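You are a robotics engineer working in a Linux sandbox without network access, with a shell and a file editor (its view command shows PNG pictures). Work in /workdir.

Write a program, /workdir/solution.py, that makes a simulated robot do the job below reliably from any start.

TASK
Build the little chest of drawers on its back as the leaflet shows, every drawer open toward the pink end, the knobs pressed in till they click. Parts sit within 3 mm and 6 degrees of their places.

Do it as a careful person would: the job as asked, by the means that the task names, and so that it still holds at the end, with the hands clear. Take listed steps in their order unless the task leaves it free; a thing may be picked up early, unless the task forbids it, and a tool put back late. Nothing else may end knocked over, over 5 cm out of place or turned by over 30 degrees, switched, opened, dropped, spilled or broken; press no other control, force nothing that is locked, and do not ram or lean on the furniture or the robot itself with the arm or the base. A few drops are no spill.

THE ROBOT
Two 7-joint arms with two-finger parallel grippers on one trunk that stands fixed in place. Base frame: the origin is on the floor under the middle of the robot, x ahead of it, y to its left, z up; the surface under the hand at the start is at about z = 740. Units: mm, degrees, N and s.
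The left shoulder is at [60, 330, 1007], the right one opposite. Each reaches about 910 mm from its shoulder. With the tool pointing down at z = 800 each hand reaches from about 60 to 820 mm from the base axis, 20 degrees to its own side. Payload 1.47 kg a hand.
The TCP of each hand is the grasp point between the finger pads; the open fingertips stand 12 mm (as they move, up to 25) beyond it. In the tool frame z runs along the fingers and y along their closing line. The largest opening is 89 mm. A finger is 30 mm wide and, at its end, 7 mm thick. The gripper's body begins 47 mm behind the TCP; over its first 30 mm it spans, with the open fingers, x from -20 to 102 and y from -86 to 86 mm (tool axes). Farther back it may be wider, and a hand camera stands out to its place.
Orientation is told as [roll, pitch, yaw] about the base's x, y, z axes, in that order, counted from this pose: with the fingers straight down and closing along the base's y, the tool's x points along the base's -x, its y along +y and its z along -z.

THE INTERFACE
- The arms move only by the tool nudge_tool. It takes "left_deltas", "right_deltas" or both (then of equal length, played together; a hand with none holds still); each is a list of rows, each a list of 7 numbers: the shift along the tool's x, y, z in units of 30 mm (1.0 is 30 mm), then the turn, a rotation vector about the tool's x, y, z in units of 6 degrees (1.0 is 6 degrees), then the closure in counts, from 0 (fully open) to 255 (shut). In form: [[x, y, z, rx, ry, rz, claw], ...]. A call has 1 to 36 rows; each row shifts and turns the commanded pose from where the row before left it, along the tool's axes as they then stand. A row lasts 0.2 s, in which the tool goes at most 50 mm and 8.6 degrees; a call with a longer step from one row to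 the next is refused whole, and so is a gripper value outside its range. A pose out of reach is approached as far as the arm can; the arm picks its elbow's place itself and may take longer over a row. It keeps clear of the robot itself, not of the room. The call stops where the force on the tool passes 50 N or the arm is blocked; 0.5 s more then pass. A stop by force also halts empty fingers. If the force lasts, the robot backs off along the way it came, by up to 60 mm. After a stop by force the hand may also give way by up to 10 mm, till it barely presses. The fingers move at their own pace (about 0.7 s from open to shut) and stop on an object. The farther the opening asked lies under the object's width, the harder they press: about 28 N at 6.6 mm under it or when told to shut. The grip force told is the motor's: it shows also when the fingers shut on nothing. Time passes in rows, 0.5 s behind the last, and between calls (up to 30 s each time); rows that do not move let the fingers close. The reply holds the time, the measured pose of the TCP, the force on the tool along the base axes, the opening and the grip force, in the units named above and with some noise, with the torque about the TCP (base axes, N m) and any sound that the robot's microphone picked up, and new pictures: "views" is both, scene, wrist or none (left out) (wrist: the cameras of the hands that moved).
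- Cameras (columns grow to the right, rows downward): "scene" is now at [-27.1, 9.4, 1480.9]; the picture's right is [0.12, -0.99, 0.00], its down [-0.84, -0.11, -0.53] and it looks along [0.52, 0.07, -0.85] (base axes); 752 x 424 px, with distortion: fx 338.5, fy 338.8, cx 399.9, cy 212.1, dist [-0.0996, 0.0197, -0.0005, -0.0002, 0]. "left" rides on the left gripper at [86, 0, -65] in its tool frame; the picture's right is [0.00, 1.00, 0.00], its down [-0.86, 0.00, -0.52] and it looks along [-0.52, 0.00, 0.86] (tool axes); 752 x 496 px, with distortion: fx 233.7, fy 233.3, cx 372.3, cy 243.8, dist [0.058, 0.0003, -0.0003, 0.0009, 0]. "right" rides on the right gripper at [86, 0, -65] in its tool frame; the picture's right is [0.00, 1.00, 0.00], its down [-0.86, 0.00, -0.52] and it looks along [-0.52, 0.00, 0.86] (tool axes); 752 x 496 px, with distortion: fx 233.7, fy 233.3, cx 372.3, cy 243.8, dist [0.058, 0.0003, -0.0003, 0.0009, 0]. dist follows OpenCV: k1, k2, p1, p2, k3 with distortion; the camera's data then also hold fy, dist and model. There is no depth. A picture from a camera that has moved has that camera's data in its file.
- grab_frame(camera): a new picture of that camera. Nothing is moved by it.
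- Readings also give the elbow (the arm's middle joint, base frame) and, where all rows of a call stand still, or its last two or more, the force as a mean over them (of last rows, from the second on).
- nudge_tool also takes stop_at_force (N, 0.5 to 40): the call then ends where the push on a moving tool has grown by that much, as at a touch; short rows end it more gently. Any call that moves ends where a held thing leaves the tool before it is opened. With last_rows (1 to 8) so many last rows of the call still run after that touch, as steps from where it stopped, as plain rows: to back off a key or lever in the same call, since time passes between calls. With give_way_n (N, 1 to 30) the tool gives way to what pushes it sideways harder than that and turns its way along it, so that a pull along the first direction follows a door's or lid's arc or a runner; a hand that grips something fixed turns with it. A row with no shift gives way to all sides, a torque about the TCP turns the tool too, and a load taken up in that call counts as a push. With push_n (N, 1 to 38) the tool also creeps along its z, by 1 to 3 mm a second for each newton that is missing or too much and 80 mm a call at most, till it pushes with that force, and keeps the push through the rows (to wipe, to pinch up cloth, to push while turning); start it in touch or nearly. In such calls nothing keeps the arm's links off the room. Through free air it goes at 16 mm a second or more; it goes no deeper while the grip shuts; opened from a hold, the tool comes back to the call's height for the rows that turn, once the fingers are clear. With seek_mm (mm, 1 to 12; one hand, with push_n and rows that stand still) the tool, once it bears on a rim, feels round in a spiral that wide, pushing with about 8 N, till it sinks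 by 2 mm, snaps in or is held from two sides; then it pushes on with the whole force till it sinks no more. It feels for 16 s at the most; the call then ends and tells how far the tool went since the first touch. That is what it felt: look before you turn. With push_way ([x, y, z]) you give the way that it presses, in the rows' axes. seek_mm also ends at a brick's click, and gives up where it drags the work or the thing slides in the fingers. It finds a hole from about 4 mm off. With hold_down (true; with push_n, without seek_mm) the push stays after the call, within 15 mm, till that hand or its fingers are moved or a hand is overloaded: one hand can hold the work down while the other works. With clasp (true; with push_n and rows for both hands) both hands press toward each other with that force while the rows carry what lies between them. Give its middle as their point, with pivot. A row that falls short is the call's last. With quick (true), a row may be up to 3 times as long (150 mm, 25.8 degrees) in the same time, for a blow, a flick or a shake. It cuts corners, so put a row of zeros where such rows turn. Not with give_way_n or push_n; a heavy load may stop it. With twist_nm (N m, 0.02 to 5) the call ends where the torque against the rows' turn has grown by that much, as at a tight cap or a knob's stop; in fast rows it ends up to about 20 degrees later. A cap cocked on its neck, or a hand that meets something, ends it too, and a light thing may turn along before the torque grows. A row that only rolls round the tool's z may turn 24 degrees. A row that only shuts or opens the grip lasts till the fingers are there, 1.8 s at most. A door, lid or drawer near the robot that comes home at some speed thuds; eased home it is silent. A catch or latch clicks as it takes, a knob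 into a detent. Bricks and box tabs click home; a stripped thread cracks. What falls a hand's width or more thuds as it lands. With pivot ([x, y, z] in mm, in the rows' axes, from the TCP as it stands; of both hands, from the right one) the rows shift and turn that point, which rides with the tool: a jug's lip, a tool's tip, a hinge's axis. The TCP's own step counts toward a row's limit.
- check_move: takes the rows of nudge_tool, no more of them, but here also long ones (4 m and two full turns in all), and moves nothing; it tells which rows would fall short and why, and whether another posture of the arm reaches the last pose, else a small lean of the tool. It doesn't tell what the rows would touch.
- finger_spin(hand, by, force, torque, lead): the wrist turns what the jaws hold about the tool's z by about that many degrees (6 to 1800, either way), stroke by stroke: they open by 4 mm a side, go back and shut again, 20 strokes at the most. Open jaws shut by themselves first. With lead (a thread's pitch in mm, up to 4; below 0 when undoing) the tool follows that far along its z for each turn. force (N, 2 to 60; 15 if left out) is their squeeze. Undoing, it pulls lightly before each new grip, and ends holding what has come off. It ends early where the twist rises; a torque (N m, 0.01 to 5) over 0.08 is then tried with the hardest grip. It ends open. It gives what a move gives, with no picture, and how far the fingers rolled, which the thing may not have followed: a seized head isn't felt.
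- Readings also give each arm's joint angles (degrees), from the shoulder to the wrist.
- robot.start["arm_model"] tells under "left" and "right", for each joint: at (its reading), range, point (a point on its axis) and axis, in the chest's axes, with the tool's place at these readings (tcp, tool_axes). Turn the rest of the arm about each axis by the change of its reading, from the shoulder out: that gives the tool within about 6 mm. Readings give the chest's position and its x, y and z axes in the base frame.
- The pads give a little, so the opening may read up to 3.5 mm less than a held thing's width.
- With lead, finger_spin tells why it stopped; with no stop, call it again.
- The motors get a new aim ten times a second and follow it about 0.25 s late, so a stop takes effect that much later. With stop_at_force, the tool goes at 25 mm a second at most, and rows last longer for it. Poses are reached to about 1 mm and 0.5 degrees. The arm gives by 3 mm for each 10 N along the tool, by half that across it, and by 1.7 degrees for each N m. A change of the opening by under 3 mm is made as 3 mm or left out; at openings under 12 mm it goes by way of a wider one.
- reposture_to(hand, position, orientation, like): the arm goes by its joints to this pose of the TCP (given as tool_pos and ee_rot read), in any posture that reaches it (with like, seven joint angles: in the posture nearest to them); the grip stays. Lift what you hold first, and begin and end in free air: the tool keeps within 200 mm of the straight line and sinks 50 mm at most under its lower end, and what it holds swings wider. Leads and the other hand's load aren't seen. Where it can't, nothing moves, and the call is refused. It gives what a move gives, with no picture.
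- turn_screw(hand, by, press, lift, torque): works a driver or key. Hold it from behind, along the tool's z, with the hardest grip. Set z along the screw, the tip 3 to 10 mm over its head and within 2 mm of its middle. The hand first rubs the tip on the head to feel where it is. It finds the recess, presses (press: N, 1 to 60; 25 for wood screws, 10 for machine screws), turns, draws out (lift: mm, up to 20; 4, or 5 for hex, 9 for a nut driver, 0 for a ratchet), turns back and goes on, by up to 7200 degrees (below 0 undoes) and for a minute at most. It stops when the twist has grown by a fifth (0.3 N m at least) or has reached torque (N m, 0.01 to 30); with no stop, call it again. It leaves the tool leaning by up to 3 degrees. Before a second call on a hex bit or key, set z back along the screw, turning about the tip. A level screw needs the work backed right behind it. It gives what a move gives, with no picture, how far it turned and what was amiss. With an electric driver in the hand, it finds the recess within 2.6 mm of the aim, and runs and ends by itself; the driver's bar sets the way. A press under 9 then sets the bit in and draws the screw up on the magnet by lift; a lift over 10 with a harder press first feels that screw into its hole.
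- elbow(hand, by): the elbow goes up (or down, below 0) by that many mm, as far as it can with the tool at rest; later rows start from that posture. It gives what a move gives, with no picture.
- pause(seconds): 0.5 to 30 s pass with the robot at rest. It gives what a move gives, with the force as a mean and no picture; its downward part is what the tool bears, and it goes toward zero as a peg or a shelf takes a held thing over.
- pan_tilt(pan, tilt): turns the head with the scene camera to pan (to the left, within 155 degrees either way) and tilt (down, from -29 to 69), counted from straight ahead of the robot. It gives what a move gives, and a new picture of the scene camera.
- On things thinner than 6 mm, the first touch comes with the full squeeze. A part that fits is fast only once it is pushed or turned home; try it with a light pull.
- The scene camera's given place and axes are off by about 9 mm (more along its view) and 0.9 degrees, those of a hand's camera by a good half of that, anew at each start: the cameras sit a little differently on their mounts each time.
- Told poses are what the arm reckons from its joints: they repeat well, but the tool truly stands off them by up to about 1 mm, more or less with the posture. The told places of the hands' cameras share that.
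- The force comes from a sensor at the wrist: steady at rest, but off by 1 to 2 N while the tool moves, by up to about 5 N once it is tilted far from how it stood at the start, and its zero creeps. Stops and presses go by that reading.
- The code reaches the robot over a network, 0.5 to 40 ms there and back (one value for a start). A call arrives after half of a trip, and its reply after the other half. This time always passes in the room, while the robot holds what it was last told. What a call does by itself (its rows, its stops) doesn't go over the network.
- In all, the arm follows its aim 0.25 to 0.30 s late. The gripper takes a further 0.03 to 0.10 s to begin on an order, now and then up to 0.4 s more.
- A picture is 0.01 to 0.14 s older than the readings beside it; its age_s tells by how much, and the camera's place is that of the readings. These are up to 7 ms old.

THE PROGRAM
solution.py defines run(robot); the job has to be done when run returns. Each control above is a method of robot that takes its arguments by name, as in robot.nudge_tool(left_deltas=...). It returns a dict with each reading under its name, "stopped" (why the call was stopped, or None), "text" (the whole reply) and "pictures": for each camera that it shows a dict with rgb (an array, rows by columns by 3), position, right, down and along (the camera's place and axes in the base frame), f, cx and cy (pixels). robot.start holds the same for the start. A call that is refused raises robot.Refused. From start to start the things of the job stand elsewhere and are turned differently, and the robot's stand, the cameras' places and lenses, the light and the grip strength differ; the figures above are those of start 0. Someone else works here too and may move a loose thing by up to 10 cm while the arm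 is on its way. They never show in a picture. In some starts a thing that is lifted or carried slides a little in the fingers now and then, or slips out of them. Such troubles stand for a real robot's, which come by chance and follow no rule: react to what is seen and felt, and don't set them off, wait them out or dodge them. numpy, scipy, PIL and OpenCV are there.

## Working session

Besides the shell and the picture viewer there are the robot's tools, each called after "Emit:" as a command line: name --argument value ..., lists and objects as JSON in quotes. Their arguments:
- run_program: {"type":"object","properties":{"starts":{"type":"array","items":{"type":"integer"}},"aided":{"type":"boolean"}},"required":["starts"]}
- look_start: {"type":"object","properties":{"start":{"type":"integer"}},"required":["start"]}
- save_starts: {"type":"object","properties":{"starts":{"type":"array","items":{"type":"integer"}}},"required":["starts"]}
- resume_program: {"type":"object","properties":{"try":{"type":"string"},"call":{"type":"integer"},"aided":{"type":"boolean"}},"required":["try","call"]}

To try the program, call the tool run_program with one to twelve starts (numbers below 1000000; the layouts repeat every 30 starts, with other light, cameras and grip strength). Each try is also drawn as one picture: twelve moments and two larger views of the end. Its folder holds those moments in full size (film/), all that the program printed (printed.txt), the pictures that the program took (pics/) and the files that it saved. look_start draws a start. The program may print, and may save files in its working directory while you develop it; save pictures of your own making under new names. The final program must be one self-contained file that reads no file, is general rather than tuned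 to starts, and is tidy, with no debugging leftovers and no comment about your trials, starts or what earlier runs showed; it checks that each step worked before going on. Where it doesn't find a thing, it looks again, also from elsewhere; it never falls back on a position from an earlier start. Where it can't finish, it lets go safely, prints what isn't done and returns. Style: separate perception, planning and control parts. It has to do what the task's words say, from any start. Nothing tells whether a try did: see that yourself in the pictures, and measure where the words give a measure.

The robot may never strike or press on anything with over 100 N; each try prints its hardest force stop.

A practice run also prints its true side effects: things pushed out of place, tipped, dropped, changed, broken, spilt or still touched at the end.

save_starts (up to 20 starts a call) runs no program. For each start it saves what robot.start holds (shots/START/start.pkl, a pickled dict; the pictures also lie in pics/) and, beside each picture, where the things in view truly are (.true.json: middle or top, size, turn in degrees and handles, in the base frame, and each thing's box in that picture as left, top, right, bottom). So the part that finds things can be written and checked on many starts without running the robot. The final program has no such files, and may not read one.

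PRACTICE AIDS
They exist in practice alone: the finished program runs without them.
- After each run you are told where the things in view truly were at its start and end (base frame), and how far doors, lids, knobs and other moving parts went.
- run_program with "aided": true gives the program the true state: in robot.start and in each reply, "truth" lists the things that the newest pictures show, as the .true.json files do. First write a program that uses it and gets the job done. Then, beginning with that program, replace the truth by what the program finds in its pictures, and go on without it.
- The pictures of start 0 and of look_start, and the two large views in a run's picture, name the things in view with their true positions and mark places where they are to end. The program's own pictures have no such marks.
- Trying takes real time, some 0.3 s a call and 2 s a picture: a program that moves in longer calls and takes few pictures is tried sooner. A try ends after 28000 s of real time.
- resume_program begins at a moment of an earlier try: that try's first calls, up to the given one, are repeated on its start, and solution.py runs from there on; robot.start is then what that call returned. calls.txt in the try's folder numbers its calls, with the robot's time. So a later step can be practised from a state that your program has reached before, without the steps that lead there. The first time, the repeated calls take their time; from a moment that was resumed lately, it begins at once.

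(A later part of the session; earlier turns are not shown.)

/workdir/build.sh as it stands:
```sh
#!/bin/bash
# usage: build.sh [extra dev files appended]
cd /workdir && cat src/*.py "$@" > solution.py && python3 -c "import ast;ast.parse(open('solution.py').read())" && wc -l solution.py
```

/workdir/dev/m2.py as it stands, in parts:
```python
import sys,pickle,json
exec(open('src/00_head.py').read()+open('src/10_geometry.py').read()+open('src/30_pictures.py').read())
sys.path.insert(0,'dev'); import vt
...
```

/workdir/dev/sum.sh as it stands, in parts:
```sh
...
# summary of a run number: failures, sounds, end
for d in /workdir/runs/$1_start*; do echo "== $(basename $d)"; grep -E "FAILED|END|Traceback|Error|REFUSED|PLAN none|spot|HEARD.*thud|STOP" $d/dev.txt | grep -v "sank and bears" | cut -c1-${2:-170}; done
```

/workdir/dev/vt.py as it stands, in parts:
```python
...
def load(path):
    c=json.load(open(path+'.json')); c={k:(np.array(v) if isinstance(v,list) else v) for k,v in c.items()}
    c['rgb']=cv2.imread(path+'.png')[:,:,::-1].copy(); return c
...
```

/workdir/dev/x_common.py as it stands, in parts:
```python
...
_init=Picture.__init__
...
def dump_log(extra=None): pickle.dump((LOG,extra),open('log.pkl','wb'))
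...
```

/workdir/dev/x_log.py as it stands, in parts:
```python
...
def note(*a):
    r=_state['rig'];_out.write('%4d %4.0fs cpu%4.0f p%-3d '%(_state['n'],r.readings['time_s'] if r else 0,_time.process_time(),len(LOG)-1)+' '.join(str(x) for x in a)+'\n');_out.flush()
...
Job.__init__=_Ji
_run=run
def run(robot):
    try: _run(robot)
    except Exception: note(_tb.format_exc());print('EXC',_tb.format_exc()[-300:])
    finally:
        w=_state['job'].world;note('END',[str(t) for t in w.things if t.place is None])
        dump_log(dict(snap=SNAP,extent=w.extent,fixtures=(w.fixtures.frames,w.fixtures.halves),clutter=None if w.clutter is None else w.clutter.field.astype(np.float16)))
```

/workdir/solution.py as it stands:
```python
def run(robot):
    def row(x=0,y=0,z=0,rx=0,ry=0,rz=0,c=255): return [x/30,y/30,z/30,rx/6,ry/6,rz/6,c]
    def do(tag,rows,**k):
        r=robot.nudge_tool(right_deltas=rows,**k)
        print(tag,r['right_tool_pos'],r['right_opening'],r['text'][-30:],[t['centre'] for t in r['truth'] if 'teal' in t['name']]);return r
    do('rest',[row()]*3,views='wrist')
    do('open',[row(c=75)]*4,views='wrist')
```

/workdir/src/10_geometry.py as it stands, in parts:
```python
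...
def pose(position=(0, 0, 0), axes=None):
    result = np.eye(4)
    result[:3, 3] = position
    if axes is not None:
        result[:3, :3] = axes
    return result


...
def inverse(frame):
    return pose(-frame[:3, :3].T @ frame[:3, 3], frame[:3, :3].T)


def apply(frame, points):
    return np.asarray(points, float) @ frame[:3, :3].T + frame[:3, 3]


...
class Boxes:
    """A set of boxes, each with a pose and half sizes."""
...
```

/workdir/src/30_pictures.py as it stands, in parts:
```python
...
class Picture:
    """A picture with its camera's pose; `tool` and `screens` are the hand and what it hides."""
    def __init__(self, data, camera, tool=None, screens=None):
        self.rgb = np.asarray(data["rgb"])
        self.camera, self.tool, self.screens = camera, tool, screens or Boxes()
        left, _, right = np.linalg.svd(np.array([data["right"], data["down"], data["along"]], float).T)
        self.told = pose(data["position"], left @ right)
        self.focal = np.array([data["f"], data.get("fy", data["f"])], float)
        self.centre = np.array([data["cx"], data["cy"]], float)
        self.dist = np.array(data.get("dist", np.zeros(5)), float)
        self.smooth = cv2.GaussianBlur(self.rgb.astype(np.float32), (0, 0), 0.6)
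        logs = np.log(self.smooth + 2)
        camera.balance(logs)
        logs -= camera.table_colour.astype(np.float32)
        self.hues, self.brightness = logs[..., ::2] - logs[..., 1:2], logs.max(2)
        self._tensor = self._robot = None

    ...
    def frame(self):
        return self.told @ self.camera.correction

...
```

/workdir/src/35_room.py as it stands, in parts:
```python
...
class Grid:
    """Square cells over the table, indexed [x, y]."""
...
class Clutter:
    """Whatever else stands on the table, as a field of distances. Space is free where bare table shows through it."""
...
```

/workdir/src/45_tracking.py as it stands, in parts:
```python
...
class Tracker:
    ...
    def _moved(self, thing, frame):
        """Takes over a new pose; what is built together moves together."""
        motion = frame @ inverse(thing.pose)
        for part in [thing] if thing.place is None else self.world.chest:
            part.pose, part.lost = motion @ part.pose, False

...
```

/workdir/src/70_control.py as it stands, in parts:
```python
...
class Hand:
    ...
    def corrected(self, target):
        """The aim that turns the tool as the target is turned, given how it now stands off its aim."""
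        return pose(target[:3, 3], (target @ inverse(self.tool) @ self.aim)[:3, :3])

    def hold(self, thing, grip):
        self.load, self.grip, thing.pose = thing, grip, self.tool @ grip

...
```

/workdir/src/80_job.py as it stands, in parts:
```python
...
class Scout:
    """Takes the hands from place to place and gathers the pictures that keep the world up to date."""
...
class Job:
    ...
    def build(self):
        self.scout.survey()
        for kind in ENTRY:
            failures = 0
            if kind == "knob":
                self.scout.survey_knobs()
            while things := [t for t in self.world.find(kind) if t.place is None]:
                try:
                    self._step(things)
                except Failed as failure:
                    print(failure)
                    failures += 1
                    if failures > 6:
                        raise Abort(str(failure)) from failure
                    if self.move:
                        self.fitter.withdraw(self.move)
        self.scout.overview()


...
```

```bash
cd /workdir && ./build.sh dev/x_common.py dev/x_log.py && cat dev/base.py
```

```text
2220 solution.py
import glob,sys,pickle,json,time,os
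os.chdir('/workdir')
for _f in sorted(glob.glob('src/*.py')): exec(compile(open(_f).read(),_f,'exec'))
sys.path.insert(0,'dev'); import vt
np.set_printoptions(suppress=True,precision=2,linewidth=170)
def overlay(p,items,k=2,box=None,gamma=1):
    im=cv2.resize(p.rgb,None,fx=k,fy=k,interpolation=cv2.INTER_CUBIC)
    if gamma!=1: im=(255*(im/255.)**gamma).astype(np.uint8)
    for it in items:
        if isinstance(it,np.ndarray): uv=p.project(it);col=(255,255,0)
        else: o=Outline(p,*it);uv=p.project(apply(it[1],o.points));col=(255,0,0)
        for u in uv: cv2.circle(im,(int(round((u[0]+.5)*k-.5)),int(round((u[1]+.5)*k-.5))),1 if k>2 else 0,col,-1)
    if box: im=im[box[1]*k:box[3]*k,box[0]*k:box[2]*k]
    return im
def box_edges(B,sp=2):
    out=[]
    for F,h in zip(B.frames,B.halves):
        for a,b in np.array(wire_box(h[0],h[1],-h[2],h[2])):
            out.append(apply(F,np.linspace(a,b,int(np.linalg.norm(a-b)/sp)+2)))
    return np.concatenate(out)
def grid(ims,n):
    h=max(i.shape[0] for i in ims);w=max(i.shape[1] for i in ims)
    ims=[np.pad(i,((0,h-i.shape[0]),(0,w-i.shape[1]),(0,0))) for i in ims]
    ims=ims+[ims[0]*0]*(-len(ims)%n)
    return np.vstack([np.hstack(ims[i:i+n]) for i in range(0,len(ims),n)])
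exec(open('dev/x_common.py').read())
def load_run(d):
    """pictures of a run in the order taken, with fresh cameras"""
    log,extra=pickle.load(open(d+'/log.pkl','rb'));cams={k:Camera() for k in ('scene','left','right')};out=[]
    files=[(f[:-5],np.array(json.load(open(f))['position'])) for f in sorted(glob.glob(d+'/pics/*.json')) if 'true' not in f]
    k=0
    for e in log:
        c=[i for i,(f,p) in enumerate(files) if np.abs(p-e['position']).max()<.06 and (i>=k or 'pics/000' in f)]
        if not c: out.append(None);continue
        f=files[c[0]][0];k=max(k,c[0]+1);name=f.split('_')[-1]
        p=Picture(vt.load(f),cams[name],e['tool'],Boxes(*e['screens']));p.name=name;p.file=f;p.logged=e['correction'];p.index=len(out);out.append(p)
    return out,cams,extra
PCOL=dict(table=(0,90,0),pink=(255,100,200),white=(255,255,255),teal=(0,220,220),blue=(40,40,255),board=(200,180,120),brass=(255,60,0),gold=(255,220,0))
def paintview(p):
    h,w=p.rgb.shape[:2];px=np.stack(np.meshgrid(np.arange(w),np.arange(h)),-1).astype(np.float32);o=np.zeros((h,w,3))
    for k,c in PCOL.items():
        m=p.painted(px,[k])[...,None];o=o*(1-m)+m*c
    return o.astype(np.uint8)
def load_cal(d):
    P,cams,tr=load_run(d);c,th=pickle.load(open(d+'/cal.pkl','rb'))
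    for k in c: cams[k].correction=c[k]
    w=World();w.things=[Thing(k,F,col) for k,col,F in th];return P,cams,w
```

Emit:
run_program --starts '[4,5]' --aided true

```text
start 4: the program ran to its end; ended at 737 s after 446 calls; force stops 0; side effects: none; picture: runs/013_start4/film.png
truly, at the start (base frame, mm): gold chest back middle [512.0, 169.0, 748.0], turned 99.0 degrees; blue chest sleeve middle [428.0, 375.0, 770.0], turned -110.0 degrees; two-slot divider middle [589.0, 350.0, 776.0], turned -90.0 degrees; one-slot divider middle [626.0, 350.0, 776.0], turned -90.0 degrees; one-slot divider middle [662.0, 350.0, 776.0], turned -90.0 degrees; pink little drawer middle [409.0, 2.0, 770.0], turned -100.0 degrees; pink little drawer middle [520.0, -1.0, 770.0], turned -86.0 degrees; white little drawer middle [435.0, -73.0, 770.0], turned -90.0 degrees; white little drawer middle [500.0, -92.0, 770.0], turned -92.0 degrees; teal little drawer middle [437.0, -179.0, 770.0], turned 31.0 degrees; teal little drawer middle [550.0, -193.0, 770.0], turned 26.0 degrees; drawer knob middle [612.0, -68.0, 747.0], turned 156.0 degrees; drawer knob middle [645.0, 91.0, 747.0], turned -95.0 degrees; drawer knob middle [709.0, -151.0, 747.0], turned 41.0 degrees; drawer knob middle [723.0, -108.0, 747.0], turned 106.0 degrees; drawer knob middle [695.0, -57.0, 747.0], turned -107.0 degrees
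truly, at the end (base frame, mm): gold chest back middle [515.0, 170.0, 748.0], turned 99.0 degrees; blue chest sleeve middle [515.0, 170.0, 773.0], turned -80.0 degrees; two-slot divider middle [515.0, 170.0, 773.0], turned 9.0 degrees; one-slot divider middle [494.0, 167.0, 773.0], turned 99.0 degrees; one-slot divider middle [536.0, 174.0, 773.0], turned 100.0 degrees; pink little drawer middle [552.0, 207.0, 773.0], turned 100.0 degrees; pink little drawer middle [563.0, 149.0, 773.0], turned 99.0 degrees; white little drawer middle [433.0, -157.0, 759.0], turned -26.0 degrees; white little drawer middle [521.0, 141.0, 773.0], turned 100.0 degrees; teal little drawer middle [479.0, 134.0, 773.0], turned 99.0 degrees; teal little drawer middle [468.0, 193.0, 773.0], turned 99.0 degrees; drawer knob middle [612.0, -68.0, 747.0], turned 156.0 degrees; drawer knob middle [645.0, 91.0, 747.0], turned -95.0 degrees; drawer knob middle [709.0, -151.0, 747.0], turned 41.0 degrees; drawer knob middle [723.0, -108.0, 747.0], turned 106.0 degrees; drawer knob middle [695.0, -57.0, 747.0], turned -107.0 degrees
the pink drawer is not home
the chest is not where it was
the sleeve was not found
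the sleeve was not found
the sleeve was not found
the right arm was stopped on its way: stopped (right hand): the held thing left the tool; the commanded pose is now the measured one
the sleeve was not found
Not done: the sleeve was not found

start 5: the program ran to its end; ended at 742 s after 456 calls; force stops 0; side effects: chest drawer is still touched; picture: runs/013_start5/film.png
truly, at the start (base frame, mm): gold chest back middle [520.0, 100.0, 748.0], turned -107.0 degrees; blue chest sleeve middle [408.0, 307.0, 770.0], turned -73.0 degrees; two-slot divider middle [539.0, 300.0, 776.0], turned -90.0 degrees; one-slot divider middle [576.0, 300.0, 776.0], turned -90.0 degrees; one-slot divider middle [612.0, 300.0, 776.0], turned -90.0 degrees; pink little drawer middle [384.0, 11.0, 770.0], turned -122.0 degrees; pink little drawer middle [473.0, -39.0, 770.0], turned 79.0 degrees; white little drawer middle [310.0, -64.0, 770.0], turned 173.0 degrees; white little drawer middle [433.0, -122.0, 770.0], turned -90.0 degrees; teal little drawer middle [429.0, -268.0, 770.0], turned 175.0 degrees; teal little drawer middle [512.0, -181.0, 770.0], turned 119.0 degrees; drawer knob middle [531.0, -54.0, 747.0], turned 21.0 degrees; drawer knob middle [519.0, -262.0, 747.0], turned 19.0 degrees; drawer knob middle [636.0, -240.0, 747.0], turned 1.0 degrees; drawer knob middle [521.0, -120.0, 747.0], turned 50.0 degrees; drawer knob middle [661.0, -201.0, 747.0], turned 57.0 degrees
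truly, at the end (base frame, mm): gold chest back middle [523.0, 100.0, 748.0], turned -107.0 degrees; blue chest sleeve middle [523.0, 99.0, 773.0], turned -107.0 degrees; two-slot divider middle [524.0, 99.0, 773.0], turned -17.0 degrees; one-slot divider middle [544.0, 93.0, 773.0], turned 73.0 degrees; one-slot divider middle [503.0, 105.0, 773.0], turned 73.0 degrees; pink little drawer middle [557.0, 58.0, 773.0], turned 73.0 degrees; pink little drawer middle [573.0, 115.0, 773.0], turned 74.0 degrees; white little drawer middle [532.0, 127.0, 773.0], turned 73.0 degrees; white little drawer middle [515.0, 71.0, 773.0], turned 73.0 degrees; teal little drawer middle [638.0, -402.0, 923.0], turned -67.0 degrees; teal little drawer middle [474.0, 82.0, 773.0], turned 73.0 degrees; drawer knob middle [531.0, -54.0, 747.0], turned 21.0 degrees; drawer knob middle [519.0, -262.0, 747.0], turned 19.0 degrees; drawer knob middle [636.0, -240.0, 747.0], turned 1.0 degrees; drawer knob middle [521.0, -120.0, 747.0], turned 50.0 degrees; drawer knob middle [661.0, -201.0, 747.0], turned 57.0 degrees
the white drawer is not home
the chest is not where it was
the sleeve was not found
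the sleeve was not found
the sleeve was not found
the sleeve was not found
the sleeve was not found
Not done: the sleeve was not found
```

```bash
cd /workdir && grep -n -B22 -A12 "is not home" runs/013_start4/dev.txt | cut -c1-190; echo; grep -n -B22 -A12 "is not home" runs/013_start5/dev.txt | cut -c1-190
```

```text
162- 243  396s cpu  43 p57  follow sleeve True m0.95 d0.2/0.0 terr [-0.83  0.33 -0.1 ] 0.1
163- 245  399s cpu  43 p58  held pink drawer m0.85 d[-0.69  0.01  0.08  0.01 -0.57  0.1 ] terr [-1.75  0.61 -0.28] -0.1
164- 245  399s cpu  43 p58  follow sleeve True m0.91 d0.2/0.1 terr [-0.96  0.43 -0.15] 0.0
165- 247  402s cpu  43 p58    guard 3 stop err[-0.13 -0.05  1.95 -0.11  0.32 -0.28] F[-0.8  0.   0. ]
166- 249  404s cpu  43 p59  held pink drawer m0.83 d[-0.04  0.01  0.02  0.03 -0.06  0.05] terr [-1.61  0.6  -0.2 ] -0.2
167- 249  404s cpu  43 p59  follow sleeve True m0.91 d0.0/0.0 terr [-0.96  0.41 -0.3 ] 0.0
168- 251  406s cpu  43 p59    guard 3 stop err[ 0.01  0.13  2.97 -0.09  0.29  0.07] F[-1.4  0.2 -0.2]
169- 253  408s cpu  43 p60  held pink drawer m0.84 d[-0.03  0.06 -0.1  -0.02  0.03  0.06] terr [-1.56  0.82 -0.22] 0.3
170- 253  408s cpu  43 p60  follow sleeve True m0.95 d0.3/0.0 terr [-1.22  0.26 -0.75] 0.1
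171- 255  411s cpu  43 p60    guard 3 stop err[ 0.02 -0.19  3.97 -0.04 -0.06  0.31] F[-0.7  0.2 -0.2]
172- 257  412s cpu  43 p61  held pink drawer m0.83 d[ 0.35  0.07  0.17  0.02 -0.06  0.03] terr [-0.84  0.86 -0.57] 0.3
173- 257  412s cpu  43 p61  follow sleeve True m0.60 d2.0/2.1 terr [-2.74 -0.99 -2.06] 2.3
174- 259  415s cpu  43 p61    guard 3 free err[ 0.17  0.27  0.04 -0.03 -0.06 -0.07] F[-0.7  0.1 -0.2]
175- 260  418s cpu  43 p61    guard 5 free err[ 0.07  0.17  0.14 -0.03 -0.06 -0.07] F[-0.2  0.1 -0.3]
176- 261  420s cpu  43 p61    guard 6 stop err[-0.03  0.07  3.04 -0.03 -0.06 -0.07] F[-0.8  0.3  1.2]
177- 265  424s cpu  43 p62  follow sleeve True m0.87 d2.0/1.7 terr [-3.5  -0.07 -5.65] -0.0
178- 265  424s cpu  43 p62  height pink drawer 34.570269695645266
179- 267  428s cpu  44 p62    at left [551. 208. 876.] q[ 12.  13.   2. 117.  -0.  50. -76.]
180- 268  430s cpu  44 p62    shut 0.0
181- 270  434s cpu  44 p62    guard 4 stop err[ 0.69 -0.11 12.19 -0.1  -0.1  -0.2 ] F[-0.6  0.3  0.8]
182- 271  437s cpu  44 p62    press 10 {'rows': 12} d[ 0.2 -0.1 -0.8] F[-3.1  1.4 10.2]
183- 272  439s cpu  44 p62    press 2 {'rows': 6} d[-0.7  0.1  0.5] F[0.3 0.  2.3]
184: 273  440s cpu  44 p62  FAILED the pink drawer is not home
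185- 275  442s cpu  45 p62  PLAN white drawer [434.79 -73.17 770.  ] right g6 c1.0 place [29.5  0. ] 0
186- 278  448s cpu  45 p62    at right [435. -73. 867.] q[ 27.   5.   8. 129.  -1.  46.  35.]
187- 280  450s cpu  45 p63  follow white drawer True m0.91 d0.4/0.3 terr [ 0.2  -0.35  0.  ] -0.0
188- 282  452s cpu  45 p64  follow white drawer True m0.82 d0.3/0.2 terr [ 0.03 -0.14  0.  ] 0.1
189- 284  455s cpu  45 p64    guard 4 free err[ 0.07  0.44 -0.24 -0.1   0.1   0.06] F[ 0.   0.  -0.3]
190- 285  457s cpu  45 p64    shut 53.2
191- 289  464s cpu  45 p64    at right [505. 201. 897.] q[  46.   54.   10.   49.   -8.   78. -136.]
192- 290  465s cpu  46 p65  held white drawer m0.85 d[-0.14  0.06  0.32  0.18  0.33 -0.04] terr [-0.37 -0.24  0.18] 0.1
193- 290  465s cpu  46 p65  follow sleeve False m0.37 d0.0/0.0 terr [-4.5  -0.07 -5.65] -0.0
194- 290  465s cpu  46 p65  FAILED the chest is not where it was
195- 291  466s cpu  46 p65    shut 53.2
196- 299  479s cpu  46 p66  seek sleeve False [510.5  169.93 767.35] up[0.   0.   0.81] terr [-4.5  -0.07 -5.65] -0.0

157- 231  370s cpu  44 p57  height white drawer 0.2140408621842198
158- 231  370s cpu  44 p57  PLAN white drawer [310.79 -64.03 770.  ] right g0 c0.0 place [29.5  0. ] 0
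159- 234  376s cpu  44 p57    at right [311. -64. 867.] q[ 47. -11.   0. 147.   0.  44. -36.]
160- 236  378s cpu  44 p58  follow white drawer True m0.97 d1.1/0.8 terr [-0.06  0.61  0.  ] 0.7
161- 238  380s cpu  44 p59  follow white drawer True m0.94 d0.3/0.3 terr [0.25 0.54 0.  ] 0.3
162- 240  383s cpu  44 p59    guard 4 free err[ 0.15 -0.24 -0.03  0.    0.   -0.04] F[-0.1 -0.2 -0.1]
163- 241  384s cpu  44 p59    shut 53.1
164- 244  390s cpu  44 p59    at right [531. 128. 910.] q[45. 41. -1. 68.  0. 70. 61.]
165- 245  390s cpu  44 p60  held white drawer m0.77 d[-1.24 -0.03  0.21  0.29 -0.57  0.03] terr [-1.3  -0.32 -0.62] -0.5
166- 245  390s cpu  44 p60  follow sleeve True m0.80 d0.7/0.0 terr [-0.29  0.53 -0.29] 0.1
167- 247  393s cpu  44 p61  held white drawer m0.63 d[-0.95  0.1   1.88 -0.02  1.5  -0.01] terr [-1.31 -0.06 -2.93] -0.5
168- 247  393s cpu  44 p61  follow sleeve True m0.76 d0.4/0.2 terr [-0.62  0.4  -0.74] 0.1
169- 249  396s cpu  44 p61    guard 3 free err[-0.22 -0.26 -0.37  0.11  0.11 -0.21] F[-0.3  0.1 -0.3]
170- 250  399s cpu  44 p61    guard 5 free err[-0.42 -0.36 -0.07  0.01  0.14 -0.21] F[-0.4  0.  -0.7]
171- 251  400s cpu  44 p61    guard 6 free err[-0.12 -0.26  0.13  0.11  0.11 -0.21] F[-0.4  0.1 -0.6]
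172- 255  404s cpu  45 p62  follow sleeve True m0.70 d1.1/0.3 terr [ 0.27 -0.33 -2.05] -0.2
173- 255  404s cpu  45 p62  height white drawer None
174- 256  408s cpu  46 p62    at right [530. 125. 883.] q[ 43.  42.   1.  71.  -1.  67. -15.]
175- 257  409s cpu  46 p62    shut 0.0
176- 259  414s cpu  46 p62    guard 4 stop err[ 0.38  0.11  5.12 -0.17  0.1  -0.1 ] F[-0.3 -0.3  0.6]
177- 260  417s cpu  46 p62    press 10 {'rows': 12} d[ 0.7  0.8 -0.8] F[-2.2 -2.1 10.1]
178- 261  419s cpu  46 p62    press 2 {'rows': 6} d[-0.3 -0.3  0.4] F[0.7 0.6 2.1]
179: 262  420s cpu  46 p62  FAILED the white drawer is not home
180- 264  422s cpu  47 p62  PLAN teal drawer [ 429.52 -267.75  770.  ] right g6 c0.1 place [29.5 43. ] 0
181- 266  426s cpu  47 p62    at right [ 430. -268.  867.] q[  8. -10.   2. 145.   0.  44. 104.]
182- 268  429s cpu  47 p63  follow teal drawer True m0.99 d0.9/0.2 terr [-0.07 -0.43 -0.  ] 0.2
183- 270  431s cpu  47 p64  follow teal drawer True m0.85 d0.1/0.1 terr [-0.11 -0.29  0.  ] 0.3
184- 272  434s cpu  47 p64    guard 4 free err[ 0.11 -0.31 -0.03 -0.21 -0.08  0.09] F[-0.5 -0.1 -0.1]
185- 273  435s cpu  47 p64    shut 53.1
186- 278  445s cpu  47 p64    at right [490. 136. 906.] q[  47.   36.    1.   77.   -0.   67. -116.]
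187- 279  446s cpu  47 p65  held teal drawer m0.80 d[-0.23  0.02  0.23 -0.05  0.65 -0.  ] terr [ 0.15 -0.17 -0.04] -0.2
188- 279  446s cpu  47 p65  follow sleeve True m0.74 d1.4/0.6 terr [ 1.19 -2.39 -5.64] -1.6
189- 281  448s cpu  47 p66  held teal drawer m0.76 d[-0.05 -0.12  0.13  0.    0.17 -0.02] terr [ 0.39  0.28 -0.76] 0.2
190- 281  448s cpu  47 p66  follow sleeve True m0.96 d3.1/1.2 terr [ -0.88  -4.69 -13.88] -7.1
191- 283  451s cpu  47 p66    guard 3 stop err[-2.49 14.08 33.61  1.56 -0.82  0.61] F[ 0.2 -0.6  1.1]
```

```bash
cd /workdir && python3 - <<'E'
import re
def sub(f,a,b,n=1):
    s=open(f).read();assert s.count(a)>=1,(f,a);open(f,'w').write(s.replace(a,b) if n==0 else s.replace(a,b,n))
sub('src/10_geometry.py','''def apply(frame, points):''','''def rigid(frame):
    """The pose with its axes at right angles again, as rounding errors grow in chains of products."""
    left, _, right = np.linalg.svd(frame[:3, :3])
    return pose(frame[:3, 3], left @ right)


def apply(frame, points):''')
sub('src/30_pictures.py','''        left, _, right = np.linalg.svd(np.array([data["right"], data["down"], data["along"]], float).T)
        self.told = pose(data["position"], left @ right)
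''','''        self.told = rigid(pose(data["position"], np.array([data["right"], data["down"], data["along"]]).T))
''')
sub('src/45_tracking.py','part.pose, part.lost = motion @ part.pose, False','part.pose, part.lost = rigid(motion @ part.pose), False')
sub('src/70_control.py','self.load, self.grip, thing.pose = thing, grip, self.tool @ grip','self.load, self.grip, thing.pose = thing, rigid(grip), self.tool @ rigid(grip)')
sub('src/70_control.py','return pose(target[:3, 3], (target @ inverse(self.tool) @ self.aim)[:3, :3])','return rigid(pose(target[:3, 3], (target @ inverse(self.tool) @ self.aim)[:3, :3]))')
E
cat > dev/edit.py <<'E'
def sub(f,a,b,n=1):
    f='/workdir/'+(f if '/' in f else [x for x in __import__('glob').glob('src/*.py',root_dir='/workdir') if x.startswith('src/'+f)][0])
    s=open(f).read();assert s.count(a)>=1,(f,a);assert n==0 or s.count(a)==1,('ambiguous',f,a);open(f,'w').write(s.replace(a,b))
E
head -5 runs/013_start5/calls.txt | cut -c1-200; sed -n 229,233p runs/013_start5/calls.txt | cut -c1-200; ls runs/013_start5 | head; cat dev/x2.py | head -20; du -sh runs; df -h . | tail -1
```

```text
1 2.2 s reposture_to
2 4.7 s reposture_to
3 5.7 s pan_tilt
4 8.3 s reposture_to
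5 9.0 s nudge_tool
229 368.8 s nudge_tool
230 369.8 s nudge_tool
231 370.5 s nudge_tool
232 372.7 s reposture_to
233 374.4 s reposture_to
calls.txt
dev.txt
film
film.png
log.pkl
pics
printed.txt
solution.py
Picture.__init__=_logged
def vantage(target,yaw,height):
    return tool_down(target[0],target[1],TABLE+height,yaw)@shift(x=0.3*(height+35)-86)
def run(robot):
    rig=Rig(robot);L,R=rig.hands
    tr=robot.start['truth'];tr=tr['things'] if isinstance(tr,dict) else tr
    w=truth_world(tr);pl=MotionPlanner(w,rig.hands)
    def park(h): travel(pl,h,tool_down(290,320 if h is L else -350,1090,90 if h is L else -90))
    park(L);park(R)
    rig.overview(5,54);tr=rig.readings['truth'];tr=tr['things'] if isinstance(tr,dict) else tr
    w=truth_world(tr);pl.world=w
    C=np.mean([t.middle for t in w.find('drawer')],0);B=w.find('back')[0].middle
    def view(h,P,yaw,height):
        for k in np.arange(0,.6,.06):
            Q=P+k*(h.arm.shoulder-P);T=vantage(Q,yaw,height)
            if pl.room_for_hand([T],89)>25 and pl.stance(h,[T])[1]<3:
                if travel(pl,h,T): h.look();return
        print('no view',h.side,yaw)
    S=(w.find('sleeve')[0].middle+w.find('long divider')[0].middle)/2
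    view(L,S,100,230);view(L,C+(0,40,0),45,170);view(L,C+(0,40,0),180,210);view(L,C+(0,40,0),-90,160);view(L,B,-90,220);park(L)
591M	runs
/dev/vda        252G  2.1G   80G   3% /
```

```bash
cd /workdir && python3 - <<'E'
s=open('dev/x_log.py').read()
s=s.replace("_run=run\n",'''STATES={}
def cams_of(j): return dict(scene=j.rig.head,left=j.rig.hands[0].camera,right=j.rig.hands[1].camera)
def save_state(j):
    w=j.world;m=j.scout.motion
    STATES[_state['n']]=dict(things=[(t.kind,t.colour,t.pose.copy(),t.place,t.lost) for t in w.things],cams={k:(c.correction,c.table_colour) for k,c in cams_of(j).items()},
        hands=[(h.aim,h.claw,m.parking[h]) for h in j.rig.hands],nviews=len(w.clutter.views),readings={k:v for k,v in j.rig.readings.items() if k not in('pictures','truth')})
def plain_views(j):
    names={c:k for k,c in cams_of(j).items()}
    return [(dict(rgb=p.rgb,position=p.told[:3,3],right=p.told[:3,0],down=p.told[:3,1],along=p.told[:3,2],f=p.focal[0],fy=p.focal[1],cx=p.centre[0],cy=p.centre[1],dist=p.dist),names[p.camera],m.astype(np.uint8)) for p,m in (j.world.clutter.views if j.world.clutter else [])]
_st=Job._step
def _step(self,*a,**k):
    if all(h.load is None for h in self.rig.hands): save_state(self);note('STATE',_state['n'])
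    return _st(self,*a,**k)
Job._step=_step
if 'RESUME' in globals():
    _S=pickle.load(open(f'/workdir/runs/{RESUME[0]}/state.pkl','rb'));_R=_S['states'][RESUME[1]];_state['n']=RESUME[1]
    _Ri=Rig.__init__
    def _Ri2(self,robot):
        class W:
            start=_R['readings'];Refused=robot.Refused
            def __getattr__(s,k): return getattr(robot,k)
        _Ri(self,W());_state['rig']=self
    Rig.__init__=_Ri2
    def _restore(self):
        j=_state['job'];w=j.world;cams=cams_of(j)
        for t,(k,c,F,pl,lost) in zip(w.things,_R['things']): t.pose,t.place,t.lost=F,pl,lost
        w.extent=_S['extent'];w.fixtures=Boxes(*_S['fixtures'])
        for h,(aim,claw,park) in zip(j.rig.hands,_R['hands']): h.aim,h.claw=aim,claw;self.motion.parking[h]=park
        for k,c in cams.items(): c.correction,c.table_colour=_R['cams'][k]
        w.clutter=Clutter.__new__(Clutter);w.clutter.grid=Grid(2.0);w.clutter.views=[]
        for d,k,m in _S['views'][:_R['nviews']]:
            p=Picture.__new__(Picture);_init(p,d,cams[k]);w.clutter.views.append((p,m.astype(np.float32)))
        w.clutter.add([],w)
    Scout.survey=_restore
_run=run
''')
s=s.replace("        dump_log(dict(snap","        pickle.dump(dict(states=STATES,views=plain_views(_state['job']),extent=w.extent,fixtures=(w.fixtures.frames,w.fixtures.halves)),open('state.pkl','wb'))\n        dump_log(dict(snap")
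open('dev/x_log.py','w').write(s)
E
cat > dev/mk.sh <<'E'
#!/bin/bash
# dev build; mk.sh [run call] builds for resuming there
cd /workdir
if [ -n "$1" ]; then echo "RESUME=('$1',$2)" > dev/x_resume.py; ./build.sh dev/x_resume.py dev/x_common.py dev/x_log.py "${@:3}"; else ./build.sh dev/x_common.py dev/x_log.py; fi
E
chmod +x dev/mk.sh; dev/mk.sh
```

```text
2260 solution.py
```

Emit:
run_program --starts '[4,5]' --aided true

```text
start 4: the program ran to its end; ended at 133 s after 75 calls; force stops 0; side effects: none; picture: runs/014_start4/film.png
truly, at the start (base frame, mm): gold chest back middle [512.0, 169.0, 748.0], turned 99.0 degrees; blue chest sleeve middle [428.0, 375.0, 770.0], turned -110.0 degrees; two-slot divider middle [589.0, 350.0, 776.0], turned -90.0 degrees; one-slot divider middle [626.0, 350.0, 776.0], turned -90.0 degrees; one-slot divider middle [662.0, 350.0, 776.0], turned -90.0 degrees; pink little drawer middle [409.0, 2.0, 770.0], turned -100.0 degrees; pink little drawer middle [520.0, -1.0, 770.0], turned -86.0 degrees; white little drawer middle [435.0, -73.0, 770.0], turned -90.0 degrees; white little drawer middle [500.0, -92.0, 770.0], turned -92.0 degrees; teal little drawer middle [437.0, -179.0, 770.0], turned 31.0 degrees; teal little drawer middle [550.0, -193.0, 770.0], turned 26.0 degrees; drawer knob middle [612.0, -68.0, 747.0], turned 156.0 degrees; drawer knob middle [645.0, 91.0, 747.0], turned -95.0 degrees; drawer knob middle [709.0, -151.0, 747.0], turned 41.0 degrees; drawer knob middle [723.0, -108.0, 747.0], turned 106.0 degrees; drawer knob middle [695.0, -57.0, 747.0], turned -107.0 degrees
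truly, at the end (base frame, mm): gold chest back middle [512.0, 169.0, 748.0], turned 99.0 degrees; blue chest sleeve middle [512.0, 169.0, 773.0], turned -81.0 degrees; two-slot divider middle [532.0, 347.0, 741.0], turned -90.0 degrees; one-slot divider middle [626.0, 350.0, 776.0], turned -90.0 degrees; one-slot divider middle [662.0, 350.0, 776.0], turned -90.0 degrees; pink little drawer middle [409.0, 2.0, 770.0], turned -100.0 degrees; pink little drawer middle [520.0, -1.0, 770.0], turned -86.0 degrees; white little drawer middle [435.0, -73.0, 770.0], turned -90.0 degrees; white little drawer middle [500.0, -92.0, 770.0], turned -92.0 degrees; teal little drawer middle [437.0, -179.0, 770.0], turned 31.0 degrees; teal little drawer middle [550.0, -193.0, 770.0], turned 26.0 degrees; drawer knob middle [612.0, -68.0, 747.0], turned 156.0 degrees; drawer knob middle [645.0, 91.0, 747.0], turned -95.0 degrees; drawer knob middle [709.0, -151.0, 747.0], turned 41.0 degrees; drawer knob middle [723.0, -108.0, 747.0], turned 106.0 degrees; leaflet middle [825.0, 178.0, 873.0], turned -88.0 degrees
the left hand was stopped: stopped in row 4 (left hand): the held thing left the tool; the commanded pose is now the measured one
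Not done: no hand can take the long divider

start 5: the program ran to its end; ended at 400 s after 221 calls; force stops 0; side effects: none; picture: runs/014_start5/film.png
truly, at the start (base frame, mm): gold chest back middle [520.0, 100.0, 748.0], turned -107.0 degrees; blue chest sleeve middle [408.0, 307.0, 770.0], turned -73.0 degrees; two-slot divider middle [539.0, 300.0, 776.0], turned -90.0 degrees; one-slot divider middle [576.0, 300.0, 776.0], turned -90.0 degrees; one-slot divider middle [612.0, 300.0, 776.0], turned -90.0 degrees; pink little drawer middle [384.0, 11.0, 770.0], turned -122.0 degrees; pink little drawer middle [473.0, -39.0, 770.0], turned 79.0 degrees; white little drawer middle [310.0, -64.0, 770.0], turned 173.0 degrees; white little drawer middle [433.0, -122.0, 770.0], turned -90.0 degrees; teal little drawer middle [429.0, -268.0, 770.0], turned 175.0 degrees; teal little drawer middle [512.0, -181.0, 770.0], turned 119.0 degrees; drawer knob middle [531.0, -54.0, 747.0], turned 21.0 degrees; drawer knob middle [519.0, -262.0, 747.0], turned 19.0 degrees; drawer knob middle [636.0, -240.0, 747.0], turned 1.0 degrees; drawer knob middle [521.0, -120.0, 747.0], turned 50.0 degrees; drawer knob middle [661.0, -201.0, 747.0], turned 57.0 degrees
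truly, at the end (base frame, mm): gold chest back middle [520.0, 99.0, 748.0], turned -107.0 degrees; blue chest sleeve middle [521.0, 99.0, 773.0], turned -106.0 degrees; two-slot divider middle [520.0, 98.0, 773.0], turned -16.0 degrees; one-slot divider middle [545.0, 307.0, 761.0], turned -91.0 degrees; one-slot divider middle [500.0, 104.0, 773.0], turned 74.0 degrees; pink little drawer middle [384.0, 11.0, 770.0], turned -122.0 degrees; pink little drawer middle [473.0, -39.0, 770.0], turned 79.0 degrees; white little drawer middle [310.0, -64.0, 770.0], turned 173.0 degrees; white little drawer middle [433.0, -122.0, 770.0], turned -90.0 degrees; teal little drawer middle [429.0, -268.0, 770.0], turned 175.0 degrees; teal little drawer middle [512.0, -181.0, 770.0], turned 119.0 degrees; drawer knob middle [519.0, -262.0, 747.0], turned 19.0 degrees; drawer knob middle [636.0, -240.0, 747.0], turned 1.0 degrees; drawer knob middle [521.0, -120.0, 747.0], turned 50.0 degrees; drawer knob middle [661.0, -201.0, 747.0], turned 57.0 degrees; drawer knob middle [598.0, -305.0, 747.0], turned -94.0 degrees
the left hand was stopped: stopped in row 4 (left hand): the held thing left the tool; the commanded pose is now the measured one
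the cross divider was not found
the cross divider was not found
Not done: no hand can take the cross divider
```

```bash
cd /workdir && for r in 014_start4 014_start5; do grep -n -B7 -A3 "STOP" runs/$r/dev.txt | cut -c1-190; echo; done; grep -h -E "PLAN (long|cross)" -A7 runs/013_start4/dev.txt | head -9 | cut -c1-150
```

```text
37-  52  101s cpu  22 p18  STATE 52
38-  52  101s cpu  22 p18  PLAN long divider [589.   349.86 776.01] left g0 c0.3 place [0. 0.] 90
39-  54  105s cpu  23 p18    at left [589. 350. 873.] q[ -4.  17.   2. 112.  -1.  51. -92.]
40-  56  107s cpu  23 p19  follow long divider True m0.97 d0.2/0.1 terr [ 0.18 -0.17  0.01] 0.0
41-  58  109s cpu  23 p20  follow long divider True m0.75 d0.3/0.5 terr [0.24 0.05 0.01] 0.0
42-  60  112s cpu  23 p20    guard 4 free err[-0.32  0.15 -0.08 -0.1  -0.27  0.09] F[-0.2 -0.3  0.1]
43-  61  113s cpu  23 p20    shut 2.8
44:  63  116s cpu  23 p20  STOP nudge_tool stopped in row 4 (left hand): the held thing left the tool; the commanded pose is now the measured one
45-  63  116s cpu  23 p20  FAILED the left hand was stopped: stopped in row 4 (left hand): the held thing left the tool; the commanded pose is now the measured one
46-  64  116s cpu  23 p20    shut 0.0
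47-  66  118s cpu  23 p20  STATE 66

81- 110  183s cpu  28 p31  STATE 110
82- 110  183s cpu  28 p31  PLAN cross divider [576.71 300.17 776.  ] left g2 c0.3 place [  0.  -21.5] 180
83- 112  189s cpu  28 p31    at left [577. 321. 873.] q[ -2.  16.   3. 113.  -1.  52. -89.]
84- 114  190s cpu  29 p32  follow cross divider True m1.00 d0.5/0.3 terr [0.38 0.37 0.01] 0.1
85- 116  192s cpu  29 p33  follow cross divider True m1.00 d0.2/0.1 terr [0.23 0.22 0.01] -0.0
86- 118  195s cpu  29 p33    guard 4 free err[ 0.04  0.28 -0.28 -0.   -0.17 -0.18] F[ 0.5 -0.1  0.6]
87- 119  197s cpu  29 p33    shut 2.9
88: 121  200s cpu  29 p33  STOP nudge_tool stopped in row 4 (left hand): the held thing left the tool; the commanded pose is now the measured one
89- 121  200s cpu  29 p33  FAILED the left hand was stopped: stopped in row 4 (left hand): the held thing left the tool; the commanded pose is now the measured one
90- 122  200s cpu  29 p33    shut 0.0
91- 124  202s cpu  29 p33  STATE 124

  52   94s cpu  19 p18  PLAN long divider [589.14 350.18 776.  ] left g0 c0.3 place [0. 0.] 90
  54   98s cpu  19 p18    at left [589. 350. 873.] q[ -3.  17.   1. 112.  -0.  51. -92.]
  56  100s cpu  19 p19  follow long divider True m0.98 d0.4/0.2 terr [0.43 0.29 0.  ] -0.1
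  58  102s cpu  19 p20  follow long divider True m0.84 d0.5/0.6 terr [0.26 0.38 0.  ] -0.0
  60  105s cpu  19 p20    guard 4 free err[ 0.11 -0.28 -0.27 -0.1  -0.2  -0.26] F[-0.3  0.1 -0.2]
  61  106s cpu  19 p20    shut 2.8
  65  113s cpu  20 p20    at left [512. 170. 910.] q[ 16.   6.   4. 120.  -0.  54.  29.]
  66  114s cpu  20 p21  held long divider m0.88 d[-0.55 -0.04 -0.02 -0.02 -0.1  -0.17] terr [-0.27  0.49 -0.38] -0.3
--
```

View /workdir/runs/014_start5/film.png

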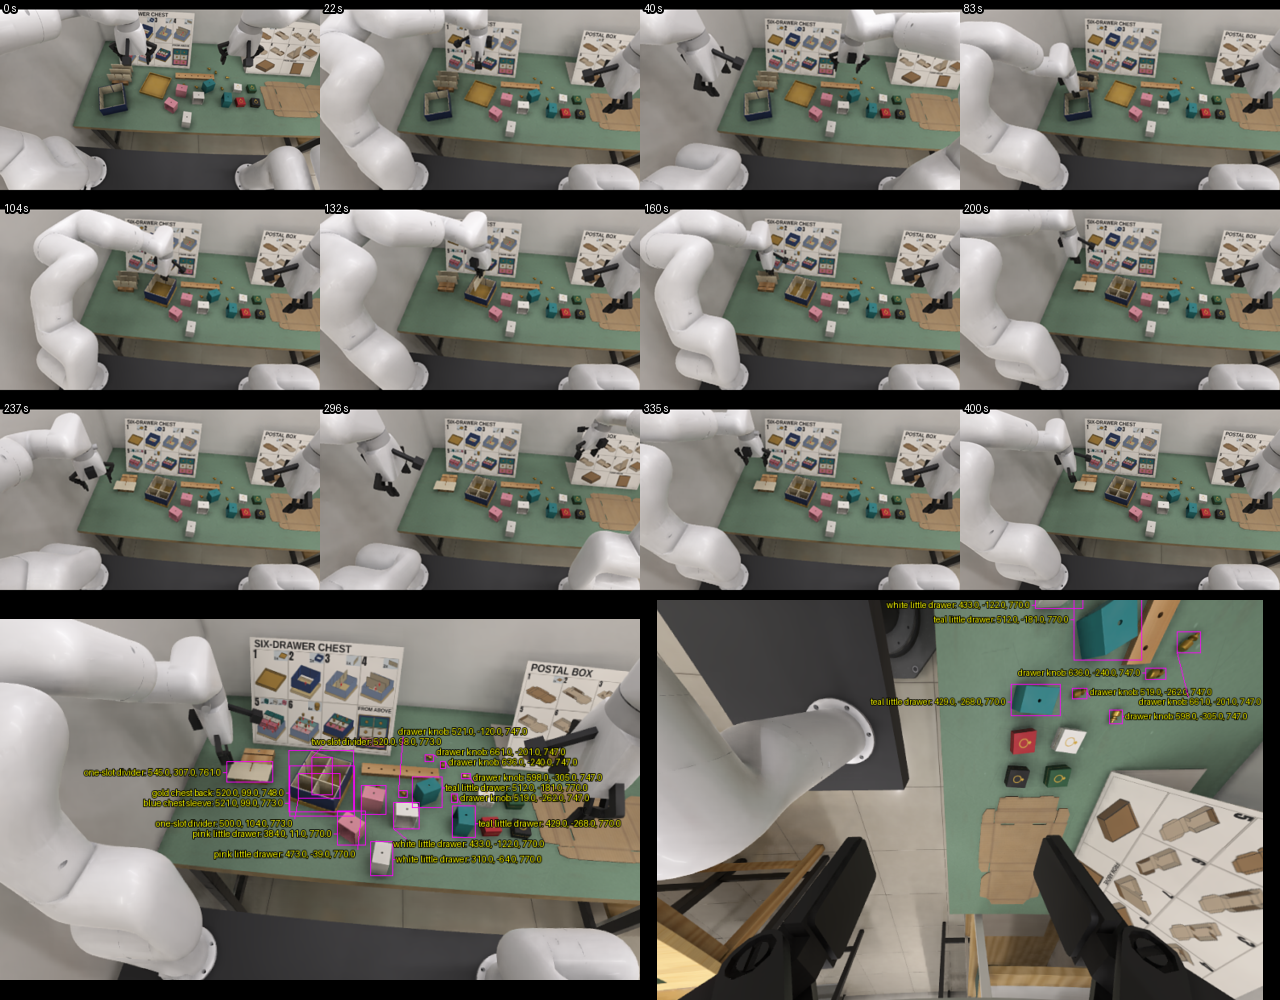

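```bash
cd /workdir
python3 - <<'E'
exec(open('/workdir/dev/edit.py').read())
sub('80','if failures > 6:','if failures > 3:')
E
dev/mk.sh
```

```text
2260 solution.py
```

Emit:
run_program --starts '[6,7,8]' --aided true

```text
start 6: the program ran to its end; ended at 791 s after 456 calls; force stops 0; side effects: chest knob is still touched; picture: runs/015_start6/film.png
truly, at the start (base frame, mm): gold chest back middle [495.0, 86.0, 748.0], turned -96.0 degrees; blue chest sleeve middle [378.0, 324.0, 770.0], turned 84.0 degrees; two-slot divider middle [539.0, 300.0, 776.0], turned -90.0 degrees; one-slot divider middle [576.0, 300.0, 776.0], turned -90.0 degrees; one-slot divider middle [612.0, 300.0, 776.0], turned -90.0 degrees; pink little drawer middle [309.0, 19.0, 770.0], turned -95.0 degrees; pink little drawer middle [456.0, -36.0, 770.0], turned -70.0 degrees; white little drawer middle [327.0, -85.0, 770.0], turned -17.0 degrees; white little drawer middle [459.0, -129.0, 770.0], turned 28.0 degrees; teal little drawer middle [350.0, -190.0, 770.0], turned 159.0 degrees; teal little drawer middle [492.0, -218.0, 770.0], turned -96.0 degrees; drawer knob middle [634.0, 169.0, 747.0], turned 82.0 degrees; drawer knob middle [613.0, 34.0, 747.0], turned 9.0 degrees; drawer knob middle [480.0, 197.0, 747.0], turned 120.0 degrees; drawer knob middle [544.0, -177.0, 747.0], turned 62.0 degrees; drawer knob middle [655.0, -204.0, 747.0], turned -153.0 degrees
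truly, at the end (base frame, mm): gold chest back middle [499.0, 86.0, 748.0], turned -97.0 degrees; blue chest sleeve middle [500.0, 86.0, 773.0], turned 83.0 degrees; two-slot divider middle [500.0, 86.0, 773.0], turned -7.0 degrees; one-slot divider middle [521.0, 83.0, 773.0], turned 83.0 degrees; one-slot divider middle [479.0, 88.0, 773.0], turned -97.0 degrees; pink little drawer middle [538.0, 51.0, 773.0], turned 83.0 degrees; pink little drawer middle [546.0, 109.0, 773.0], turned 83.0 degrees; white little drawer middle [503.0, 113.0, 773.0], turned 83.0 degrees; white little drawer middle [496.0, 57.0, 773.0], turned 83.0 degrees; teal little drawer middle [454.0, 62.0, 773.0], turned 83.0 degrees; teal little drawer middle [460.0, 119.0, 773.0], turned 83.0 degrees; drawer knob middle [291.0, 334.0, 1067.0], turned 94.0 degrees; drawer knob middle [613.0, 34.0, 747.0], turned 9.0 degrees; drawer knob middle [480.0, 197.0, 747.0], turned 120.0 degrees; drawer knob middle [544.0, -177.0, 747.0], turned 62.0 degrees; drawer knob middle [655.0, -204.0, 747.0], turned -153.0 degrees
truly, parts that move: brown postal box inner wall turns from 90 (shut) to 0 (open) degrees: 0 at the start, 0 to 0 on the way, 0 at the end; brown postal box right front ear turns from 90 (shut) to 0 (open) degrees: 0 at the start, 0 to 0 on the way, 0 at the end
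the pink drawer is not where it was
the chest is not where it was
the sleeve was not found
the sleeve was not found
the sleeve was not found
Not done: the sleeve was not found

start 7: the program ran to its end; ended at 825 s after 496 calls; force stops 0; side effects: chest knob is still touched; picture: runs/015_start7/film.png
truly, at the start (base frame, mm): gold chest back middle [359.0, 232.0, 748.0], turned -155.0 degrees; blue chest sleeve middle [356.0, 448.0, 770.0], turned -75.0 degrees; two-slot divider middle [489.0, 400.0, 776.0], turned -90.0 degrees; one-slot divider middle [526.0, 400.0, 776.0], turned -90.0 degrees; one-slot divider middle [562.0, 400.0, 776.0], turned -90.0 degrees; pink little drawer middle [291.0, 54.0, 770.0], turned -137.0 degrees; pink little drawer middle [421.0, 80.0, 770.0], turned -64.0 degrees; white little drawer middle [301.0, -32.0, 770.0], turned -80.0 degrees; white little drawer middle [456.0, -15.0, 770.0], turned 121.0 degrees; teal little drawer middle [417.0, -166.0, 770.0], turned -19.0 degrees; teal little drawer middle [462.0, -98.0, 770.0], turned 179.0 degrees; drawer knob middle [589.0, 100.0, 747.0], turned -43.0 degrees; drawer knob middle [693.0, -57.0, 747.0], turned -100.0 degrees; drawer knob middle [389.0, -70.0, 747.0], turned 6.0 degrees; drawer knob middle [515.0, -53.0, 747.0], turned -5.0 degrees; drawer knob middle [510.0, 192.0, 747.0], turned 33.0 degrees
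truly, at the end (base frame, mm): gold chest back middle [362.0, 231.0, 748.0], turned -155.0 degrees; blue chest sleeve middle [362.0, 231.0, 773.0], turned -155.0 degrees; two-slot divider middle [362.0, 231.0, 773.0], turned -65.0 degrees; one-slot divider middle [353.0, 251.0, 773.0], turned -155.0 degrees; one-slot divider middle [371.0, 211.0, 773.0], turned -155.0 degrees; pink little drawer middle [408.0, 204.0, 773.0], turned 25.0 degrees; pink little drawer middle [353.0, 180.0, 773.0], turned 25.0 degrees; white little drawer middle [336.0, 218.0, 773.0], turned 25.0 degrees; white little drawer middle [389.0, 245.0, 773.0], turned 25.0 degrees; teal little drawer middle [371.0, 283.0, 773.0], turned 24.0 degrees; teal little drawer middle [318.0, 257.0, 773.0], turned 25.0 degrees; drawer knob middle [589.0, 100.0, 747.0], turned -43.0 degrees; drawer knob middle [693.0, -57.0, 747.0], turned -100.0 degrees; drawer knob middle [389.0, -70.0, 747.0], turned 6.0 degrees; drawer knob middle [389.0, 245.0, 808.0], turned -155.0 degrees; drawer knob middle [510.0, 192.0, 747.0], turned 33.0 degrees
the teal drawer lies otherwise than thought
the chest is not where it was
the sleeve was not found
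the sleeve was not found
the sleeve was not found
Not done: the sleeve was not found

start 8: the program ran to its end; ended at 722 s after 433 calls; force stops 0; side effects: none; picture: runs/015_start8/film.png
truly, at the start (base frame, mm): gold chest back middle [653.0, 141.0, 748.0], turned -92.0 degrees; blue chest sleeve middle [495.0, 329.0, 770.0], turned 29.0 degrees; two-slot divider middle [639.0, 300.0, 776.0], turned -90.0 degrees; one-slot divider middle [676.0, 300.0, 776.0], turned -90.0 degrees; one-slot divider middle [712.0, 300.0, 776.0], turned -90.0 degrees; pink little drawer middle [405.0, 40.0, 770.0], turned -96.0 degrees; pink little drawer middle [520.0, 48.0, 770.0], turned -98.0 degrees; white little drawer middle [462.0, -61.0, 770.0], turned -127.0 degrees; white little drawer middle [601.0, -130.0, 770.0], turned 29.0 degrees; teal little drawer middle [496.0, -265.0, 770.0], turned -86.0 degrees; teal little drawer middle [453.0, -183.0, 770.0], turned -93.0 degrees; drawer knob middle [764.0, -268.0, 747.0], turned 49.0 degrees; drawer knob middle [828.0, -207.0, 747.0], turned 165.0 degrees; drawer knob middle [742.0, -103.0, 747.0], turned -173.0 degrees; drawer knob middle [741.0, -58.0, 747.0], turned 174.0 degrees; drawer knob middle [719.0, 29.0, 747.0], turned 99.0 degrees
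truly, at the end (base frame, mm): gold chest back middle [655.0, 140.0, 748.0], turned -92.0 degrees; blue chest sleeve middle [656.0, 139.0, 773.0], turned -92.0 degrees; two-slot divider middle [656.0, 139.0, 773.0], turned -2.0 degrees; one-slot divider middle [678.0, 138.0, 773.0], turned 88.0 degrees; one-slot divider middle [635.0, 140.0, 773.0], turned -92.0 degrees; pink little drawer middle [698.0, 108.0, 773.0], turned 88.0 degrees; pink little drawer middle [700.0, 167.0, 773.0], turned 88.0 degrees; white little drawer middle [657.0, 169.0, 773.0], turned 88.0 degrees; white little drawer middle [655.0, 109.0, 773.0], turned 88.0 degrees; teal little drawer middle [614.0, 169.0, 773.0], turned 88.0 degrees; teal little drawer middle [612.0, 111.0, 773.0], turned 88.0 degrees; drawer knob middle [764.0, -268.0, 747.0], turned 49.0 degrees; drawer knob middle [828.0, -207.0, 747.0], turned 165.0 degrees; drawer knob middle [742.0, -103.0, 747.0], turned -173.0 degrees; drawer knob middle [741.0, -58.0, 747.0], turned 174.0 degrees; drawer knob middle [719.0, 29.0, 747.0], turned 99.0 degrees
the chest is not where it was
the right arm was stopped on its way: stopped (right hand): the held thing left the tool; the commanded pose is now the measured one
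the sleeve was not found
the sleeve was not found
Not done: the sleeve was not found
```

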